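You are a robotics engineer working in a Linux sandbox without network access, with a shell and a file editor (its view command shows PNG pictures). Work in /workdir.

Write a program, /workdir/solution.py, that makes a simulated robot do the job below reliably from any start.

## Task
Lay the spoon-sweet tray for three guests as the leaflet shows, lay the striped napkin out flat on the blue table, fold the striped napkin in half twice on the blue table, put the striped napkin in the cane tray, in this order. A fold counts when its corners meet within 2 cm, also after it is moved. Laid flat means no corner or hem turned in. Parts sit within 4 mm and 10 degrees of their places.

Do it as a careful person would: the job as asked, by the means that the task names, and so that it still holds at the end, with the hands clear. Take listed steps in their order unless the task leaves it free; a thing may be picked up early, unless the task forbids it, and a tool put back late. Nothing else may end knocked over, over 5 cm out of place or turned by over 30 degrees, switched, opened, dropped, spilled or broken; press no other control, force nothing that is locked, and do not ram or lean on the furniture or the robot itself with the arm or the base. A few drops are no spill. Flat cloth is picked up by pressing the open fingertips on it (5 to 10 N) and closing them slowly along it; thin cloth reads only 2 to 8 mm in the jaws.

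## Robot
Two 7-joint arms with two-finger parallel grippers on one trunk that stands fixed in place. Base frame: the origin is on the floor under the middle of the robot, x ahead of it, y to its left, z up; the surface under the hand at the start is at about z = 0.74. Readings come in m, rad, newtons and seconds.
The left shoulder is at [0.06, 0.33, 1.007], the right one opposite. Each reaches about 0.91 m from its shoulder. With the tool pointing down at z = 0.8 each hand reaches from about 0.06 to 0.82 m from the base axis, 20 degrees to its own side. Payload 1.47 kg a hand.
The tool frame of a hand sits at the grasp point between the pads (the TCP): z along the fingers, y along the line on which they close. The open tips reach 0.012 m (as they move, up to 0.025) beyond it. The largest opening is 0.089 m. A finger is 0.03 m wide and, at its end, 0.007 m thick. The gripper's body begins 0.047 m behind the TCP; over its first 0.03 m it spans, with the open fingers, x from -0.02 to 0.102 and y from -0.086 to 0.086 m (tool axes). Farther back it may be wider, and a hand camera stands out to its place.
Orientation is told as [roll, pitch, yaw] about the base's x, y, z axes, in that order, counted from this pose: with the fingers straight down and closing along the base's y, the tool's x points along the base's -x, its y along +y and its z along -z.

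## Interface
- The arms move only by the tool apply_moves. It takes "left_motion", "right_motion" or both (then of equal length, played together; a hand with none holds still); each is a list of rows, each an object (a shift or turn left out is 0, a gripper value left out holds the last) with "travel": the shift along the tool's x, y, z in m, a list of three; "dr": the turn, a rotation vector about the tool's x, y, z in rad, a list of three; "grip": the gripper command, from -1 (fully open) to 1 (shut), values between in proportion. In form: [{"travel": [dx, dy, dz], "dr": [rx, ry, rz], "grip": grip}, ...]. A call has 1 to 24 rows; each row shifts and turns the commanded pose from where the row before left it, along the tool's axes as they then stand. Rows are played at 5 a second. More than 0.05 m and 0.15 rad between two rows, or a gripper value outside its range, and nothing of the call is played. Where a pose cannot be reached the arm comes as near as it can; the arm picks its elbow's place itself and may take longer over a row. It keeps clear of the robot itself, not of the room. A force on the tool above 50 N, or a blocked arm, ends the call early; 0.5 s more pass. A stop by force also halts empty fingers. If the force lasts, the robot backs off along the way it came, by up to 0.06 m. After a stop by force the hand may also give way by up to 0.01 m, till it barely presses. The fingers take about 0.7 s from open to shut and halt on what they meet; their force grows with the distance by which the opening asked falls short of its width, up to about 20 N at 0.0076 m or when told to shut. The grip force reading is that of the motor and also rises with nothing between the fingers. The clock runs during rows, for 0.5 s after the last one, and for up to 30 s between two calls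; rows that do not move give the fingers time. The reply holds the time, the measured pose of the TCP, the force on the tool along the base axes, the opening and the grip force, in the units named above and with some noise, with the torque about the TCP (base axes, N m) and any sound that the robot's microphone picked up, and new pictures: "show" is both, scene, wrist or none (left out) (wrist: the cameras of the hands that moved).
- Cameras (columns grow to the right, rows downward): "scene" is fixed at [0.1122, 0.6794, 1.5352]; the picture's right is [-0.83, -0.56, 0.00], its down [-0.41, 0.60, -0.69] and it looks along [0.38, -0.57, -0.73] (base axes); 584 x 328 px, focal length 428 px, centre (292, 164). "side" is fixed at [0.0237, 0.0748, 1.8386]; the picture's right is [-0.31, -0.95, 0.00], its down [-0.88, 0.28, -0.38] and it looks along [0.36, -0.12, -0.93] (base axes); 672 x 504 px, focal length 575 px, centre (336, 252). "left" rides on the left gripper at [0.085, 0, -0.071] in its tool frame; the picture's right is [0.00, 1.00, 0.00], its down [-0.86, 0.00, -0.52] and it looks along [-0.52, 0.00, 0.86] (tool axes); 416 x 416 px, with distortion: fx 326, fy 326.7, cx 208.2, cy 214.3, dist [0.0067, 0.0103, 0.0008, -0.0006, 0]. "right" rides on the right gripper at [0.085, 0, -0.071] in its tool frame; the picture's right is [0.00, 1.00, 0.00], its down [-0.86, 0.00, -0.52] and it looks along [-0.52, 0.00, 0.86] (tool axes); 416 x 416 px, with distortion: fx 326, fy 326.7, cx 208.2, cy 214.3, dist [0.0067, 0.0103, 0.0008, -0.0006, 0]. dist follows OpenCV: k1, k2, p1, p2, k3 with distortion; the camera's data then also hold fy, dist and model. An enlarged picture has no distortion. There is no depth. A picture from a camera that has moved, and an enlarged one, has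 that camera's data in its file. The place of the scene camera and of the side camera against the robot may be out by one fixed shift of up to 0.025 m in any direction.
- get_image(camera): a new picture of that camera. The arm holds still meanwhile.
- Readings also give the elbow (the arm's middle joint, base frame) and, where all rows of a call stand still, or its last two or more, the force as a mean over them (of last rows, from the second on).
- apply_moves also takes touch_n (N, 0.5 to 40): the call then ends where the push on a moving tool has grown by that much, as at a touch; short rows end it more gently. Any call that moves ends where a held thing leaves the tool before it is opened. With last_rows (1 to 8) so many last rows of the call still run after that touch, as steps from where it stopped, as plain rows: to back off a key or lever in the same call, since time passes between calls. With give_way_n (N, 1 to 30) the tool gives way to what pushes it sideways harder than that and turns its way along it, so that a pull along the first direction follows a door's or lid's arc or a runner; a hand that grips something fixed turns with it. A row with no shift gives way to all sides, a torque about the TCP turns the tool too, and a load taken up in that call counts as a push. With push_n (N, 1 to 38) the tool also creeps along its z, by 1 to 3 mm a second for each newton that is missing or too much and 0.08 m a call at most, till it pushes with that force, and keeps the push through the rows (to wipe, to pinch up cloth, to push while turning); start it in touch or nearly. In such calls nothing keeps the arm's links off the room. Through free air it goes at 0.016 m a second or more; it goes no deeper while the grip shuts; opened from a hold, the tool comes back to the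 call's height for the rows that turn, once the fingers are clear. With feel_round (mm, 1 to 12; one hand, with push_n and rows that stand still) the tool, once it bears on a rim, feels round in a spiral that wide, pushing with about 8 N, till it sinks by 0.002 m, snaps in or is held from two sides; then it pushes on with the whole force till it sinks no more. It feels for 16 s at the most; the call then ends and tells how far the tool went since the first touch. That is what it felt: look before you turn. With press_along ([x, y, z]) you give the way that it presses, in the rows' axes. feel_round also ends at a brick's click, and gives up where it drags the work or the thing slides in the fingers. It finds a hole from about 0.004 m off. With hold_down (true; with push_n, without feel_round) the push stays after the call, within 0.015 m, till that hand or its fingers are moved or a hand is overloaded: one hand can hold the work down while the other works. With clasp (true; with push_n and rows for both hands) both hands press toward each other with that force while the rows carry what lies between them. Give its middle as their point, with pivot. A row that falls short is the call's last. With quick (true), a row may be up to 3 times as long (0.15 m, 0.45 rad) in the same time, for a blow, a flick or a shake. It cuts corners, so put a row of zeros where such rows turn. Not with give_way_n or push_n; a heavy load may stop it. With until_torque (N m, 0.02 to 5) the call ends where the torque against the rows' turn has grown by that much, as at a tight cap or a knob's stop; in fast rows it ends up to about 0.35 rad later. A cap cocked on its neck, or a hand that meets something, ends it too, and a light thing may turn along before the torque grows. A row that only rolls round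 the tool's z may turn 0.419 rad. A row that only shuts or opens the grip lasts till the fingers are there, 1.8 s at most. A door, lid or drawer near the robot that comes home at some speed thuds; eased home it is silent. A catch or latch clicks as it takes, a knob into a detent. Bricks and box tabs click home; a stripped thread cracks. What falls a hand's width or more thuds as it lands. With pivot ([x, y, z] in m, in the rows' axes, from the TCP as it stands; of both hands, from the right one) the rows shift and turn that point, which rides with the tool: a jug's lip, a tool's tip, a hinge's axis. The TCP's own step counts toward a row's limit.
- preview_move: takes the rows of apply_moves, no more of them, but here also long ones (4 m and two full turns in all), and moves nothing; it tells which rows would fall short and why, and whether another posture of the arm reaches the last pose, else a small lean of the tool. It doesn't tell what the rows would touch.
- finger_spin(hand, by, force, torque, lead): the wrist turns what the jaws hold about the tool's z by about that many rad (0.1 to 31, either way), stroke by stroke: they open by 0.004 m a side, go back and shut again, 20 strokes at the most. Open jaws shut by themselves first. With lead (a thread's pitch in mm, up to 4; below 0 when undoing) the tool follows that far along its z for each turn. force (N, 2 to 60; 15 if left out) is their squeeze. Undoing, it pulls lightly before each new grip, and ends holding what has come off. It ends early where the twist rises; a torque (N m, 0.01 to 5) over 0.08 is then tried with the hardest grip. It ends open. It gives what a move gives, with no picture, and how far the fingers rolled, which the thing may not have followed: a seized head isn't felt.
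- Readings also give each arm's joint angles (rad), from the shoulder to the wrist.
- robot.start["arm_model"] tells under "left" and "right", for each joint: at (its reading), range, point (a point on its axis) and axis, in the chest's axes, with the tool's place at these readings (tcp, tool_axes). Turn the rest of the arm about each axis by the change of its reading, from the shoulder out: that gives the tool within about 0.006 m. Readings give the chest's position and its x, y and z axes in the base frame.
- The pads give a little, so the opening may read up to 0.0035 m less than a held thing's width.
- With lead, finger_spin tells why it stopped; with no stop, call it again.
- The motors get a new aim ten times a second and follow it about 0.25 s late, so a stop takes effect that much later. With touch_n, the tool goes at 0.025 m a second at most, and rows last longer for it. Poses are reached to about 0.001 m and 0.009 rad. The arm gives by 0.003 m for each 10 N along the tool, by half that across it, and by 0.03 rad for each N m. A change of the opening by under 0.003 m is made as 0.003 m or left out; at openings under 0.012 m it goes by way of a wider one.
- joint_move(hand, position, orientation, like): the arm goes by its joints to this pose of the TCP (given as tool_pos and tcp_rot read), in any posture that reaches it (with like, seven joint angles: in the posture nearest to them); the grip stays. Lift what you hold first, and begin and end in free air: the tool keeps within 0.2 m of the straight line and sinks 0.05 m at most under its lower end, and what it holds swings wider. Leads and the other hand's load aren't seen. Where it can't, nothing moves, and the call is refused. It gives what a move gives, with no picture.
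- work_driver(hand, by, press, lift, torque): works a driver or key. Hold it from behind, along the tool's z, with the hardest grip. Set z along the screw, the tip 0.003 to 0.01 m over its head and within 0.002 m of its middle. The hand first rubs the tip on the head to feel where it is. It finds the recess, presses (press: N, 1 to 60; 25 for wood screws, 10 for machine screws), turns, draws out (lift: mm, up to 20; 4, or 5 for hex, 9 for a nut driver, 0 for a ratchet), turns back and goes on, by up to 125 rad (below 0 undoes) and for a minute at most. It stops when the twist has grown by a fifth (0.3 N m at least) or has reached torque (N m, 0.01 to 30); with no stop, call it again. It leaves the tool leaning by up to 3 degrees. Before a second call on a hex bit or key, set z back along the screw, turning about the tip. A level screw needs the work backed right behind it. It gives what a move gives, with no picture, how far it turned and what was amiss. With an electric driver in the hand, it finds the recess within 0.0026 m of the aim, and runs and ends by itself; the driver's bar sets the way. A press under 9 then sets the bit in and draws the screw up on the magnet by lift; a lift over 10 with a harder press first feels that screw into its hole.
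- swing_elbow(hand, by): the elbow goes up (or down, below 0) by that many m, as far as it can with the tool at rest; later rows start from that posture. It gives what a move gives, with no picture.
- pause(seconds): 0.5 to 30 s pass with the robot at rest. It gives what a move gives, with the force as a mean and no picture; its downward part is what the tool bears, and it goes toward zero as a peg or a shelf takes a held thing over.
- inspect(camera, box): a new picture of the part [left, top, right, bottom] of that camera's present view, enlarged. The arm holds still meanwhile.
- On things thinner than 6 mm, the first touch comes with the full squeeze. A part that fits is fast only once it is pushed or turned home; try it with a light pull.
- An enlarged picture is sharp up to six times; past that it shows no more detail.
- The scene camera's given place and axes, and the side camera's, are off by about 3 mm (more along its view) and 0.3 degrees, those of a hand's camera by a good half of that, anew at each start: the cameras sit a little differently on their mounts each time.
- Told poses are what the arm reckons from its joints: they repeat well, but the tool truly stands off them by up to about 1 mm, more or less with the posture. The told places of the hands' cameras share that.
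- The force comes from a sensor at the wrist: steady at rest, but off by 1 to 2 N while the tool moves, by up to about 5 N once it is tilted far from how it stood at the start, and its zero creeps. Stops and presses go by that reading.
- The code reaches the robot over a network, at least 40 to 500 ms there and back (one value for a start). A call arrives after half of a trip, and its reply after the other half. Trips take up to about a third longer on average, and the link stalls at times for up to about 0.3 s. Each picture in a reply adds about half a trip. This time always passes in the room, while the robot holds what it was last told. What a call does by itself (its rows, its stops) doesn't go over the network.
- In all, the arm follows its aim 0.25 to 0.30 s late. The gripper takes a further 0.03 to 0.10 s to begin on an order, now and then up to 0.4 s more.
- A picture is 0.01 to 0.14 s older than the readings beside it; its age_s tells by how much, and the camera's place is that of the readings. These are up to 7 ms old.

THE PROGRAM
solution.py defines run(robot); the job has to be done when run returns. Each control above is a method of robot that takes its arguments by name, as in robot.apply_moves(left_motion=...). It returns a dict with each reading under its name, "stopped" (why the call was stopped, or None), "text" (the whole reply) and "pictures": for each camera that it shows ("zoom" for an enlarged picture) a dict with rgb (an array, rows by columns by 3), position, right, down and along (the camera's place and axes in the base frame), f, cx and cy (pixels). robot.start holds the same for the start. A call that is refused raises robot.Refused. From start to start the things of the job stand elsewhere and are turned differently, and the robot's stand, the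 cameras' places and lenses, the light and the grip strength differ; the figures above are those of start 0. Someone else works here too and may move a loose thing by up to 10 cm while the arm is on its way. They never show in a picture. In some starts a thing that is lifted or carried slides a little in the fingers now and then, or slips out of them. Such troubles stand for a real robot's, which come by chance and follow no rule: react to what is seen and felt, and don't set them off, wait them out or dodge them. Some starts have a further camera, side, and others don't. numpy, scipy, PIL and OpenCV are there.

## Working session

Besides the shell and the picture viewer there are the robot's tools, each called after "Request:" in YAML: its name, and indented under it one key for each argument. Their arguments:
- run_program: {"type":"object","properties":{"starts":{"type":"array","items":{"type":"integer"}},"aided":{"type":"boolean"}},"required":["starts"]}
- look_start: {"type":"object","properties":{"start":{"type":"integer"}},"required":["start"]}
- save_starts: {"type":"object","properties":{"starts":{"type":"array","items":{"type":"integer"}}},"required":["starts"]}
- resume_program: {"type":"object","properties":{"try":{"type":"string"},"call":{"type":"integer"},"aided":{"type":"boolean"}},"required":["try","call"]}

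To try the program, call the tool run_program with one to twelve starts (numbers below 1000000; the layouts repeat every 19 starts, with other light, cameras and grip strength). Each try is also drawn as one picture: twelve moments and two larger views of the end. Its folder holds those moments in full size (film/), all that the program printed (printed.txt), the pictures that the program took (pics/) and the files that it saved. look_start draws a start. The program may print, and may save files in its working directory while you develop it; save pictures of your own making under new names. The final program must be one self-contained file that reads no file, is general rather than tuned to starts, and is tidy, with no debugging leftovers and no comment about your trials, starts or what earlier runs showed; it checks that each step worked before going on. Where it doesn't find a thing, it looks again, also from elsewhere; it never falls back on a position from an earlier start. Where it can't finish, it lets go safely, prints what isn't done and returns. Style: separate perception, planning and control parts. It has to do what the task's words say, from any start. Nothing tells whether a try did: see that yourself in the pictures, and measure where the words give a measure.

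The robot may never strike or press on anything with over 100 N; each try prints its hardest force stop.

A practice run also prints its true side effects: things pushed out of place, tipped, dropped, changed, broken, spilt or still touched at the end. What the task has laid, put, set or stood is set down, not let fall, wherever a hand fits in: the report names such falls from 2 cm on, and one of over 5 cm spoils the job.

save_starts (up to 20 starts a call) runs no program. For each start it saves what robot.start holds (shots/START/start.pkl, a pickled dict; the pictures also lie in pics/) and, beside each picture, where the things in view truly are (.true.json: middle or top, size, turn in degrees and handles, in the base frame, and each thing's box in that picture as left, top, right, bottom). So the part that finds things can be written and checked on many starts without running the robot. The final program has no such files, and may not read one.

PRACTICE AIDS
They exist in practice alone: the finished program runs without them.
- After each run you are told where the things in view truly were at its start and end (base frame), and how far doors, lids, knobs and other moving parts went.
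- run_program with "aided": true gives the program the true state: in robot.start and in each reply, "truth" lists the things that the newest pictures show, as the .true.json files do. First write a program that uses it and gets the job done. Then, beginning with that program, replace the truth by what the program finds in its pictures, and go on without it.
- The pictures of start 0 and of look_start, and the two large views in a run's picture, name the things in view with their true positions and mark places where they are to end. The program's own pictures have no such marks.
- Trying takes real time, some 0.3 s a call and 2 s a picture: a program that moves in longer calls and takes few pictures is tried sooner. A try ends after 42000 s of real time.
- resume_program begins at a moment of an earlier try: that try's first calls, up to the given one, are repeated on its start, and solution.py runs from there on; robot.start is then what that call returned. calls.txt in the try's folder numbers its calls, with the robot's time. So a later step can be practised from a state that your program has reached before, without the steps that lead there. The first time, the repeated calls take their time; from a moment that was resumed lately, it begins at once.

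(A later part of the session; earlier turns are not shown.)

```bash
cd /workdir; cat dev/p3_planning.py dev/p5_tray.py
```

```text
# ======================================================================================
# Planning
# ======================================================================================

PARKED = {"left": Pose([0.25, 0.62, 1.10], 4.1), "right": Pose([0.25, -0.62, 1.10], 2.2)}
SURVEY_SPOTS = {"left": [(0.38, 0.32), (0.38, 0.08), (0.62, 0.08), (0.84, 0.14), (0.62, 0.32), (0.62, 0.55), (0.38, 0.55)],
                "right": [(0.38, -0.45), (0.62, -0.45), (0.62, -0.18), (0.38, -0.18)]}
TILTS = (0.0, -0.2, 0.2, -0.4, 0.4, -0.55)
TILT_COST = 5.0


@dataclass
class Grip:
    """How a kind is held: its width, the room left on each side before and after, and how high the fingertips are."""
    width: float
    room_before: float
    room_after: float
    tips_at: float

    def opening(self, room):
        return self.width + 2 * room

    def holds(self, opening):
        return abs(opening - self.width + 0.0015) < 0.004


GRIPS = {"jar": Grip(0.049, 0.008, 0.004, 0.032), "glass": Grip(0.0475, 0.008, 0.004, 0.047),
         "dish": Grip(0.058, 0.007, 0.003, 0.018), "fork": Grip(0.0105, 0.01, 0.007, 0.072)}


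def hand_points(opening):
    """Points on the outside of fingers, gripper, camera and wrist, in the tool's frame."""
    tip = tip_length(opening)
    points = [(x, side * min(opening / 2 + out, 0.086), tip - back) for side in (-1, 1) for x in (-0.015, 0, 0.015)
              for out, back in ((0, 0), (0.007, 0), (0.013, 0.01), (0.013, 0.025), (0.014, 0.04),
                                (0.022, 0.052), (0.034, 0.064), (0.048, 0.078))]
    points += [(x, y, -0.047) for x in (-0.022, 0, 0.022) for y in np.linspace(-0.05, 0.05, 5)]
    points += [(x, y, z) for x, z in ((-0.046, -0.07), (0.068, -0.06), (0.09, -0.052), (0.103, -0.075))
               for y in (-0.018, 0, 0.018)]
    points += [(*(0.055 * heading(angle)), z) for angle in np.arange(8) * np.pi / 4 for z in (-0.11, -0.17, -0.24)]
    return np.array(points)


def clearance(poses, body, solids):
    """For each pose, the least distance from points that ride with the tool to the solids."""
    points = np.array([pose.p + body @ pose.R.T for pose in poses])
    least = np.full(len(poses), 1.0)
    for solid in solids:
        if solid.gap(np.array([pose.xy for pose in poses])).min() > 0.2:
            continue
        gap, over = solid.gap(points), points[..., 2] - TABLE_Z - solid.lift - solid.kind.height
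        apart = np.hypot(np.maximum(gap, 0), np.maximum(over, 0)) + np.minimum(np.maximum(gap, over), 0)
        least = np.minimum(least, apart.min(1))
    return least


def apart_from(solids, thing):
    """The solids without the thing itself, what it stands on, and the forks in its row."""
    return [solid for solid in solids if solid.gap(thing.xy) > (0.05 if solid.kind is thing.kind is FORK else 0)]


def room_alone(hand, pose):
    """The margin of a pose that one hand takes while the other is parked."""
    margin = reach_margin(hand, pose)
    return min(margin, arms_apart({**PARKED, hand: pose})) if margin > 0 and SIDE[hand] * pose.p[1] < 0 else margin


def grasp_pose(thing, yaw, tilt):
    grip = GRIPS[thing.kind.name]
    rise = (tip_length(grip.width) if abs(tilt) < 0.3 or grip.tips_at < 0.02 else 0.018) * np.cos(tilt)
    rise += 0.015 * abs(np.sin(tilt)) * (grip.tips_at < 0.02)
    return Pose(lifted(thing.xy, thing.lift + grip.tips_at + rise), yaw, heading(yaw) * tilt)


def best_grasp(hand, thing, tilt, room, solids):
    """The cheapest way to have the open jaws around a thing, and its cost."""
    yaws = thing.yaw + np.arange(0, 2 * np.pi, np.pi if thing.kind is FORK else np.pi / 36)
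    poses = [grasp_pose(thing, yaw, tilt) for yaw in yaws]
    reach = np.array([min(room_alone(hand, pose), room_alone(hand, pose.moved(up=0.11))) for pose in poses])
    clear = clearance(poses, hand_points(GRIPS[thing.kind.name].opening(room)), apart_from(solids, thing))
    twist = np.array([abs(arm_posture(hand, pose)[2] - np.pi) for pose in poses])
    in_row = [solid.xy - thing.xy for solid in solids if solid.kind is thing.kind is FORK and dist(solid.xy, thing.xy) < 0.06]
    hidden = np.array([any(offset @ heading(yaw) < -0.01 for offset in in_row) for yaw in yaws])
    cost = (2e4 * np.maximum(0.015 - clear, 0) ** 2 + 50 * (clear < 0.001) + 40 * np.maximum(0.03 - reach, 0)
            + 1000 * (reach < 0) + 0.1 * twist + TILT_COST * abs(tilt) + 2 * hidden)
    return poses[cost.argmin()], cost.min()


@dataclass
class Transfer:
    hand: str
    tilt: float
    pick: Pose
    place: Pose
    cost: float


def plan_transfer(part, goal, solids, hands=HANDS):
    """Chooses the hand, its tilt, and how it stands at a part and at the part's goal."""
    grip, plans = GRIPS[part.kind.name], []
    for tilt in TILTS:
        if plans and min(plan.cost for plan in plans) < 2 * TILT_COST * abs(tilt):
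            continue
        for hand in hands:
            pick, pick_cost = best_grasp(hand, part, tilt, grip.room_before, solids)
            place, place_cost = best_grasp(hand, goal, tilt, grip.room_after, apart_from(solids, part))
            plans.append(Transfer(hand, tilt, pick, place, pick_cost + place_cost + 0.3 * (hand == "right")))
    return min(plans, key=lambda plan: plan.cost)


def plan_route(hand, start, goal, body, solids, margin=0.02):
    """Poses that lead up, across and down, no higher than the things in between ask for."""
    goal = wound(hand, goal)
    count = int(max(dist(start.xy, goal.xy) / 0.02, abs(goal.yaw - start.yaw) / 0.2)) + 2
    line = [start.mix(goal, t) for t in np.linspace(0, 1, count)]
    nearest = min(0.26, *(dist(pose.xy, SHOULDER[hand][:2]) for pose in (start, goal)))
    for i, pose in enumerate(line):
        out = pose.xy - SHOULDER[hand][:2]
        line[i] = pose.moved(unit(out) * max(nearest - np.linalg.norm(out), 0))
    height = min(start.height, goal.height)
    while height < 0.36 and clearance([pose.at_height(height) for pose in line], body, solids).min() < margin:
        height += 0.01
    first, last = max(start.height, height), max(goal.height, height)
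    across = [line[i].at_height(first + (last - first) * i / (count - 1)) for i in (*range(0, count - 1, 6), count - 1)]
    return across + [goal]


def bare_spot(near, radius, scene):
    """The nearest place on the table with nothing within a radius."""
    spots = near + patch(*[np.arange(-0.4, 0.4, 0.01)] * 2)
    room = np.min([-scene.table.gap(spots), np.linalg.norm(spots - scene.napkin, axis=1) - 0.14,
                   *(solid.gap(spots) for solid in scene.solids())], 0)
    return spots[(np.linalg.norm(spots - near, axis=1) + 100 * np.maximum(radius - room, 0)).argmin()]


def survey_pose(hand, spot, slant):
    out = spot - SHOULDER[hand][:2]
    return viewing_pose(lifted(spot, 0), 0.47, bearing(out) + np.pi, slant - 2 * max(np.linalg.norm(out) - 0.62, 0), 0.08)


def calibration_poses(hand, tray, solids):
    """Upright poses over the tray, at two heights and turned both ways."""
    out = tray.xy - SHOULDER[hand][:2]
    for radius, low in itertools.product(np.arange(np.clip(np.linalg.norm(out), 0.31, 0.68), 0.3, -0.01), (0.11, 0.15, 0.19)):
        spot = SHOULDER[hand][:2] + unit(out) * radius
        poses = [Pose(lifted(spot, low + rise), bearing(out) + turn * np.pi)
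                 for turn, rise in ((0.5, 0.13), (0.5, 0.0), (1.0, 0.0), (1.5, 0.0), (1.5, 0.13))]
        if (min(reach_margin(hand, pose) for pose in poses) > 0.01
                and clearance(poses, hand_points(MAX_OPENING), solids).min() > 0.015):
            break
    return poses



HOVER = 0.095
SPIRAL = sorted(patch(np.arange(-3, 4) * 0.0016, np.arange(-1, 2) * 0.002), key=lambda step: np.hypot(step[0], 1.2 * step[1]))
PROBES = SPIRAL[:3] + SPIRAL[:5] + SPIRAL[:11]


@dataclass
class Hold:
    """A part in the jaws: where its foot and its outline are in the tool's frame."""
    part: Thing
    plan: Transfer
    grasp: Pose
    foot: np.ndarray
    outline: np.ndarray


class TrayLayer:
    """Sets the jar, the glasses, the dishes and the forks into the serving tray."""

    def __init__(self, bench):
        self.bench, self.arms, self.scene = bench, bench.arms, bench.scene

    def lay(self):
        for kind in (JAR, GLASS, DISH):
            for place in POCKETS[kind.name]:
                persist(f"a {kind.name} is not in its pocket", self.seat_part, kind, place)
        for slot in self.fork_order():
            persist("a fork is not in the rack", self.stand_fork, slot)

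    def fork_order(self):
        """The rack's slots, beginning farthest from the camera, so that no fork hides the next slot."""
        scene = self.scene
        plan = plan_transfer(scene.block_fork(SLOTS[1]), scene.rack_fork(SLOTS[1]), scene.solids())
        return sorted(SLOTS, key=lambda slot: -scene.rack_fork(slot).xy @ heading(plan.place.yaw))

    def seat_part(self, kind, place):
        scene = self.scene
        parts = [part for part in scene.loose if part.kind is kind]
        if not parts:
            self.bench.survey()
            raise Setback("it is not to be seen")
        part = min(parts, key=lambda part: (part.lift == 0, dist(part.xy, scene.tray.xy)))
        hold = self.pick(part, lambda: part, lambda: scene.seat(kind, place))
        scene.loose.remove(part)
        self.put(hold, lambda: scene.seat(kind, place))
        found = scene.seat(kind, place)
        seen = scene.refresh(self.bench.look(hold.plan.hand), found)
        note('SEATED', kind.name, (found.xy - scene.seat(kind, place).xy) * 1000, seen)
        if seen and (dist(found.xy, scene.seat(kind, place).xy) > 0.004 or kind is DISH and found.score < 0.65):
            scene.loose.append(found)
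            raise Setback("it does not sit in it")
        scene.seated.append((kind, place))

    def stand_fork(self, slot):
        scene = self.scene
        if not scene.forks_in_block:
            raise Trouble("a fork is not in the rack: none is left in the block")
        source = min(scene.forks_in_block, key=lambda slot: (slot == SLOTS[1], scene.block_fork(slot).xy[0]))
        hold = self.pick(scene.block, lambda: scene.block_fork(source), lambda: scene.rack_fork(slot))
        scene.forks_in_block.remove(source)
        self.put(hold, lambda: scene.rack_fork(slot))
        scene.forks_in_rack.append(slot)
        note('RACKED', self.bench.look(hold.plan.hand).hand)

    def hover_over(self, mark, part, goal):
        """Plans a part's transfer and brings the open hand over it, again if a close look shows things moved."""
        bench, scene = self.bench, self.scene
        grip = GRIPS[part().kind.name]
        for _ in range(4):
            plan = plan_transfer(part(), goal(), scene.solids())
            note('PLAN', part().kind.name, plan)
            planned = [thing.xy for thing in scene.standing()]
            bench.take_turn(plan.hand)
            bench.calibrate(plan.hand, scene.tray)
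            bench.travel(plan.hand, plan.pick.moved(up=HOVER), grip.opening(grip.room_before))
            view = bench.look(plan.hand)
            if not scene.refresh(view, mark):
                bench.survey()
                raise Setback("it is not where it was")
            for thing in scene.loose:
                if thing is not mark and dist(thing.xy, mark.xy) < 0.15 and view.sees(thing.corners()) > 0.8:
                    scene.refresh(view, thing)
            if max(dist(xy, thing.xy) for xy, thing in zip(planned, scene.standing())) < 0.012:
                return plan
        raise Setback("it is never found where it was last seen")

    def pick(self, mark, part, goal):
        """Grips a part, whose place follows from the `mark`; `part` and `goal` tell where they are now."""
        arms, plan = self.arms, self.hover_over(mark, part, goal)
        part, hand = part(), plan.hand
        grip = GRIPS[part.kind.name]
        yaw = plan.pick.yaw + (wrap(part.yaw - plan.pick.yaw, np.pi) if part.kind is FORK else 0)
        grasp = grasp_pose(part, yaw, plan.tilt)
        above = grasp.moved(up=part.kind.height - grip.tips_at + 0.006)
        arms.go(hand, above)
        arms.settle(hand, above, tolerance=0.001)
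        if arms.go(hand, grasp, touch_n=8) != "done":
            arms.go(hand, grasp.moved(up=HOVER))
            raise Setback("the fingers met something")
        arms.settle(hand, grasp)
        arms.set_opening([hand], max(grip.width - 0.009, 0), rows=5)
        if not grip.holds(arms.opening(hand)):
            self.let_go(hand, grip.opening(grip.room_before))
            raise Setback("the jaws missed it")
        grasp = arms.pose(hand)
        return Hold(part, plan, grasp, (lifted(part.xy, part.lift) - grasp.p) @ grasp.R * [1, 0, 1],
                    (part.corners() - grasp.p) @ grasp.R)

    def let_go(self, hand, opening):
        arms = self.arms
        arms.set_opening([hand], opening, rows=4)
        arms.go(hand, arms.pose(hand).moved(up=0.04), speed=0.08)
        arms.go(hand, arms.pose(hand).moved(up=HOVER - 0.04))

    def in_hand(self, hold):
        """The held part as it stands now."""
        pose = self.arms.pose(hold.plan.hand)
        foot = pose.p + pose.R @ hold.foot
        return Thing(hold.part.kind, foot[:2], pose.yaw, foot[2] - TABLE_Z)

    def check_hold(self, hold):
        """Gives up a part that has left the jaws, and sets one back that has slid far in them."""
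        hand = hold.plan.hand
        if not GRIPS[hold.part.kind.name].holds(self.arms.opening(hand)):
            self.arms.rest()
            if self.arms.squeeze(hand) > 4:
                self.put_back(hold)
            self.bench.survey()
            raise Setback("it slipped in the fingers")

    def held_over(self, hold, goal, height, offset=(0.0, 0.0)):
        """The pose that holds a part's foot at a height over its goal, offset along the tool's level axes."""
        yaw = hold.plan.place.yaw + (wrap(goal.yaw - hold.plan.place.yaw, np.pi) if goal.kind is FORK else 0)
        pose = Pose([0, 0, 0], yaw, heading(yaw) * hold.plan.tilt)
        return pose.at(lifted(goal.xy + turn2(yaw) @ offset, height) - pose.R @ hold.foot)

    def sight_tines(self, hold):
        """Holds a fork over the bare table to see where its foot is, since it turns easily between the pads."""
        hand, pose = hold.plan.hand, self.arms.pose(hold.plan.hand)
        sight = pose.R @ (hold.foot - CAMERA_AT)
        to_table = pose.R @ hold.foot - 0.13 * sight / sight[2]
        spot = bare_spot(pose.xy + to_table[:2], 0.06, self.scene)
        self.bench.travel(hand, pose.at(lifted(spot, 0) - to_table), load=hold.outline)
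        self.check_hold(hold)
        hold.foot = fork_foot(self.bench.look(hand), hold.foot)
        note('TINES', hold.foot * 1000)

    def aim(self, hold, goal, rim):
        """Holds a part over its goal as a close look shows it; looks from higher up if the tray is not there."""
        bench, scene, hand = self.bench, self.scene, hold.plan.hand
        if hold.part.kind is FORK:
            self.sight_tines(hold)
        for rise in (0.13, 0.2, None):
            bench.travel(hand, self.held_over(hold, goal(), rim + 0.06), load=hold.outline)
            self.check_hold(hold)
            landmark = scene.rack() if goal().kind is FORK else Thing(POCKET[goal().kind.name], goal().xy)
            if scene.align_tray(bench.look(hand), landmark, self.in_hand(hold)) or not rise:
                return
            bench.travel(hand, self.held_over(hold, goal(), rim + rise), load=hold.outline)
            scene.refresh(bench.look(hand), scene.tray, [self.in_hand(hold)], least_shift=0.008)

    def probe(self, hold, start, lowest):
        """Lowers a part from a pose until it touches. Gives its foot's height then, or None without a touch."""
        arms, hand = self.arms, hold.plan.hand
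        touched = arms.go(hand, start, touch_n=5) != "done"
        if not touched:
            arms.settle(hand, start, hold.foot)
            down = lowest - self.in_hand(hold).lift
            touched = arms.go(hand, arms.pose(hand).moved(up=down), speed=0.007, touch_n=3) != "done"
        return self.in_hand(hold).lift if touched else None

    def put(self, hold, goal):
        """Carries a part to its goal and lowers it, at places round about while it meets the rim.
        A part may have slid in the jaws, so a step between two touches tells the floor as well as its height does."""
        arms, hand, grip = self.arms, hold.plan.hand, GRIPS[hold.part.kind.name]
        rim, floor = RACK_TOP if hold.part.kind is FORK else CORK_TOP, goal().lift
        arms.go(hand, arms.pose(hand).moved(up=0.045), speed=0.08)
        self.check_hold(hold)
        offsets, touches, clear = list(PROBES), [], rim + 0.012
        for count in range(len(PROBES)):
            offset = offsets.pop(0)
            if not touches or not offset.any() and (hold.part.kind is FORK or count == 3):
                self.aim(hold, goal, rim)
            depth = self.probe(hold, self.held_over(hold, goal(), clear, offset), floor - 0.005)
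            note('DOWN', hold.part.kind.name, count, offset * 1000, depth or 0.0)
            self.check_hold(hold)
            if depth is None or depth > rim + 0.018:
                arms.go(hand, arms.pose(hand).moved(up=0.03), speed=0.05)
                offsets, touches = list(PROBES), []
                continue
            if depth < rim - 0.005 or any((rim - floor) / 2 < other - depth < rim - floor + 0.003 for other, _ in touches):
                return self.let_go(hand, grip.opening(grip.room_after))
            if hold.part.kind is FORK:
                hold.foot[2], depth = hold.foot[2] + depth - rim, rim
            lower = [spot for other, spot in touches if depth - other > (rim - floor) / 2]
            offsets = lower[:1] + offsets
            touches = [(depth, offset)] + ([] if lower else touches)
            clear = depth + 0.004 + (rim - floor) * (depth < floor + 0.018)
            arms.go(hand, arms.pose(hand).moved(up=clear - depth), speed=0.05)
        self.put_back(hold)
        self.bench.survey()
        raise Setback("it does not go in")

    def put_back(self, hold):
        """Sets a part down where it was taken from."""
        part, hand, grip = hold.part, hold.plan.hand, GRIPS[hold.part.kind.name]
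        self.arms.go(hand, self.arms.pose(hand).moved(up=0.04), speed=0.08)
        self.bench.travel(hand, hold.grasp.moved(up=0.06), load=hold.outline + (0, 0, 0.04))
        self.probe(hold, hold.grasp.moved(up=0.035), part.lift - 0.005)
        self.let_go(hand, grip.opening(grip.room_after))
        if part.kind is FORK:
            self.scene.forks_in_block.insert(0, min(SLOTS, key=lambda slot: dist(self.scene.block.outward(slot), part.xy)))
```

```bash
cd /workdir; cat dev/cl.py | head -40; cat dev/t10.py; ls runs | sed 's/_start.*//' | uniq -c | tail -12
```

```text
# compact cloth log: cl.py 'run*'
import sys,glob,re
for d in sorted(glob.glob('/workdir/runs/'+sys.argv[1]),key=lambda s:int(s.split('start')[-1])):
    out=[]; on=False; opt={}
    for l in open(d+'/log.txt'):
        w=l.split()
        if l.startswith('TRAY DONE'): on=True
        if l.startswith('TROUBLE'): out.append('!'+l[8:50].strip())
        if not on: continue
        if l.startswith('OPT'): opt=dict(x.split('=') for x in w[1:])
        if l.startswith('SNAP view'):
            s=float(w[4]); m=re.search(r'box \[ ?(\d+) +(\d+)\] d (-?\d+)(?: T ([\d.]+) \[(.*?)\])?',l); D=sorted(map(int,m[5].split(','))) if m[5] else [0]*6
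            x='d'+m[3] if s>0.85 else 'e%d[%s,%s]d%s'%(D[1],m[1],m[2],m[3]) if D[1]<50 and D[2]>220 else 'E%d[%s,%s]d%s'%(D[5],m[1],m[2],m[3]) if D[5]<90 else ''
            out.append('| #%s %d%s'%(w[2],round(s*100),x))
        elif l.startswith('WIPE'): out.append('WIPE%s'%opt.get('wipe',''))
        elif l.startswith('FLIP'): out.append('FLIP')
        elif l.startswith('TUG'): out.append('HI' if re.search(r'h0\.3',l) else 'tug')
        elif l.startswith('FOLD'): out.append('FOLD(%s)'%'/'.join('%.0f'%(1000*float(opt[k])) for k in ('lag','sag','run') if k in opt))
        elif l.startswith('STOW'): out.append('STOW')
        elif l.startswith('PINCH'):
            m=re.search(r'opening=([\d.]+), push=(\d+), cover=([\d.]+), inset=([\d.]+), turn=([\d.]+)',l)
            k={('0.038','6'):'',('0.038','3'):'L',('0.038','4'):'A',('0.05','10'):'F',('0.044','3'):'I',('0.038','5'):'',('0.038','8'):'',('0.05','7'):'F',('0.06','8'):''}.get((m[1],m[2]),'%s/%s:'%(m[1][3:],m[2]))
            out.append(k+'/'.join(x[1:] for x in w[1:3] if x[0] in 'lr'))
        elif l.startswith('SETBACK'): out.append('x'+w[-2][:4]+w[-1][:4])
        elif l.startswith('ALL'): out.append('DONE')
        elif l.startswith('TRACE'): out.append('t:'+w[1])
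        elif l.startswith('Traceback'): out.append('CRASH')
    print(d.split('start')[-1],' '.join(out)); print()
# top views of given pictures: t10.py cols size run:n,n ...
import sys; sys.path.insert(0,'/workdir/dev')
from t5 import *
cols,size=int(sys.argv[1]),int(sys.argv[2]); T=[]
for a in sys.argv[3:]:
    pat,ns=a.split(':'); d=glob.glob(f'/workdir/runs/{pat}')[0]
    for n in ns.split(','):
        v=load(f'{d}/c{int(n):03d}.pkl'); t=[t for t in v.truth if t['name']=='striped napkin'][0]; C=np.array(t['own_corners'])
        W=0.18 if t["lies_open"]>0.36 else 0.115; g=Grid.around(t["centre"][:2],W,2*W/size)
        o=cv2.remap(v.picture['rgb'],v.project(lifted(g.xy,0.001)).astype(np.float32),None,cv2.INTER_CUBIC)[size-1::-1,size-1::-1].copy()
        for i,p in enumerate(C):
            q=size-1-(p[:2]-g.low)/g.cell; q=(int(round(q[1])),int(round(q[0]))); cv2.circle(o,q,2,(0,255,0),1); cv2.putText(o,'%d:%d'%(i,round((p[2]-.74)*1000)),(q[0]+4-34*(i>1),q[1]-3+15*(i%2)),0,0.36,(0,0,255),1)
        cv2.putText(o,'%s#%s T%.2f'%(d[-3:],n,t['lies_open']),(3,13),0,0.4,(255,255,255),1); T.append(o)
montage(T,cols)
      1 022
      1 023
      1 024
      1 025
      8 026
      1 027
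      1 028
      1 029
      1 030
     12 031
     12 032
     12 033
```

```bash
cd /workdir/runs; for d in 031* 032* 026*; do grep -E "SNAP view|FOLD|PINCH" $d/log.txt | awk -v d=$d '/FOLD/{f=$0} /PINCH/{p=$0} /SNAP view/{ if (f!="") {print d, substr(f,1,100), "|", substr(p,1,18), "|", $0}; f=""}' | grep -E "s0\.1[0-4]" | cut -c1-260; done
```

```text
031_start160 FOLD Line(0.482 -0.026 y-0.06 s0.127 h0.100 t0.0) Line(0.530 -0.027 y0.19 s0.124 h0.008 t-0.5) 0.014 | PINCH {'right': 0. | SNAP view 431 share 0.31 mis [162, 131, 50] T 0.29 [65, 53, 12, 54, 65, 45] z [1 1 2 3]
031_start163 FOLD Line(0.377 -0.244 y-0.82 s0.127 h0.100 t0.0) Line(0.435 -0.243 y-0.07 s0.124 h0.008 t-0.3) 0.00 | PINCH {'right': 0. | SNAP view 475 share 0.30 mis [137, 133, 38] T 0.28 [15, 12, 33, 49, 20, 45] z [1 4 1 1]
031_start164 FOLD Line(0.457 -0.115 y0.14 s0.129 h0.100 t0.0) Line(0.519 -0.139 y0.14 s0.126 h0.008 t-0.5) 0.0086 | PINCH {'right': 0. | SNAP view 401 share 0.30 mis [147, 136, 28] T 0.29 [14, 58, 37, 33, 48, 46] z [5 1 0 3]
031_start167 FOLD Line(0.492 -0.251 y-0.44 s0.123 h0.100 t0.0) Line(0.477 -0.267 y-0.19 s0.120 h0.008 t0.3) 0.000 | PINCH {'right': 0. | SNAP view 526 share 0.27 mis [144, 138, 16] T 0.25 [27, 29, 19, 9, 11, 33] z [1 1 1 4]
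032_start172 FOLD Line(0.490 -0.074 y-0.04 s0.127 h0.100 t0.0) Line(0.536 -0.126 y-0.04 s0.124 h0.008 t-0.3) 0.01 | PINCH l3.2 r3.6 0. | SNAP view 439 share 0.30 box [146 165] d 10 T 0.29 [20, 30, 5, 18, 17, 32] z [5 1 6 2]
032_start173 FOLD Line(0.460 -0.190 y0.09 s0.128 h0.100 t0.0) Line(0.493 -0.139 y0.09 s0.125 h0.008 t-0.3) 0.0099 | PINCH l3.1 r2.8 0. | SNAP view 607 share 0.29 box [141 166] d 11 T 0.28 [42, 25, 28, 2, 28, 43] z [3 1 1 1]
032_start174 FOLD Line(0.479 -0.021 y0.13 s0.127 h0.100 t0.0) Line(0.523 -0.007 y0.13 s0.124 h0.008 t-0.5) 0.0102 | PINCH l2.9 r3.1 0. | SNAP view 599 share 0.26 box [142 145] d 6 T 0.26 [16, 23, 28, 8, 31, 20] z [1 1 1 1]
032_start174 FOLD Line(0.478 -0.021 y0.19 s0.127 h0.100 t0.0) Line(0.523 -0.015 y-0.06 s0.124 h0.008 t-0.5) 0.01 | PINCH l2.9 r3.1 0. | SNAP view 722 share 0.29 box [145 169] d 9 T 0.28 [4, 35, 5, 33, 36, 32] z [1 3 1 5]
032_start176 FOLD Line(0.416 -0.197 y-0.01 s0.127 h0.100 t0.0) Line(0.462 -0.188 y-0.01 s0.124 h0.008 t-0.3) 0.01 | PINCH l3.2 r9.0 0. | SNAP view 513 share 0.28 box [154 158] d 9 T 0.26 [8, 31, 43, 45, 28, 39] z [ 2  1  2 16]
032_start179 FOLD Line(0.487 -0.030 y0.00 s0.128 h0.100 t0.0) Line(0.531 -0.080 y0.00 s0.125 h0.008 t-0.5) 0.0091 | PINCH l77.5 r75.9  | SNAP view 530 share 0.39 box [148 209] d 8 T 0.37 [18, 196, 8, 173, 181, 189] z [1 1 1 2]
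032_start179 FOLD Line(0.486 -0.031 y-0.04 s0.125 h0.100 t0.0) Line(0.530 -0.031 y0.21 s0.122 h0.008 t-0.5) 0.007 | PINCH l3.2 r1.9 0. | SNAP view 741 share 0.27 box [143 144] d 5 T 0.26 [4, 11, 9, 14, 9, 15] z [4 1 8 2]
032_start183 FOLD Line(0.457 -0.114 y0.12 s0.128 h0.100 t0.0) Line(0.503 -0.113 y-0.13 s0.125 h0.008 t-0.3) 0.010 | PINCH l2.3 r10.1 0 | SNAP view 367 share 0.32 box [157 182] d 8 T 0.3 [79, 9, 47, 30, 75, 52] z [1 9 1 1]
032_start183 FOLD Line(0.460 -0.098 y-0.50 s0.125 h0.100 t0.0) Line(0.505 -0.119 y-0.25 s0.122 h0.008 t-0.3) 0.00 | PINCH l2.0 r2.0 0. | SNAP view 567 share 0.28 box [144 153] d 6 T 0.27 [10, 13, 9, 22, 22, 13] z [1 2 1 6]
026_start151 FOLD Line(0.468 -0.229 y-0.82 s0.128 h0.100 t0.0) Line(0.417 -0.215 y-0.82 s0.125 h0.008 t0.0) 0.014 | PINCH {'right': 0. | SNAP view 183 share 0.28 mis [147, 130, 20] T 0.26 [6, 15, 18, 21, 17, 23] z [1 6 1 1]
026_start154 FOLD Line(0.442 -0.120 y-0.55 s0.116 h0.100 t0.0) Line(0.418 -0.137 y-0.55 s0.113 h0.008 t0.0) 0.002 | PINCH {'right': 0. | SNAP view 196 share 0.27 mis [141, 140, 30] T 0.25 [6, 18, 10, 16, 13, 19] z [1 5 1 8]
026_start157 FOLD Line(0.430 -0.164 y-0.60 s0.127 h0.100 t0.0) Line(0.446 -0.157 y-0.10 s0.124 h0.008 t-0.5) 0.01 | PINCH {'right': 0. | SNAP view 210 share 0.27 mis [136, 134, 5] T 0.26 [9, 9, 11, 3, 9, 12] z [ 2  5 11  1]
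```

```bash
cd /workdir; OMP_NUM_THREADS=1 python3 dev/t10.py 4 330 '032_start172:439' '032_start173:607' '032_start174:599,722' '032_start176:513' '032_start179:741' '032_start183:367,567' '031_start167:526' '026_start151:183' '026_start154:196' '026_start157:210'
```

```text
(no output)
```

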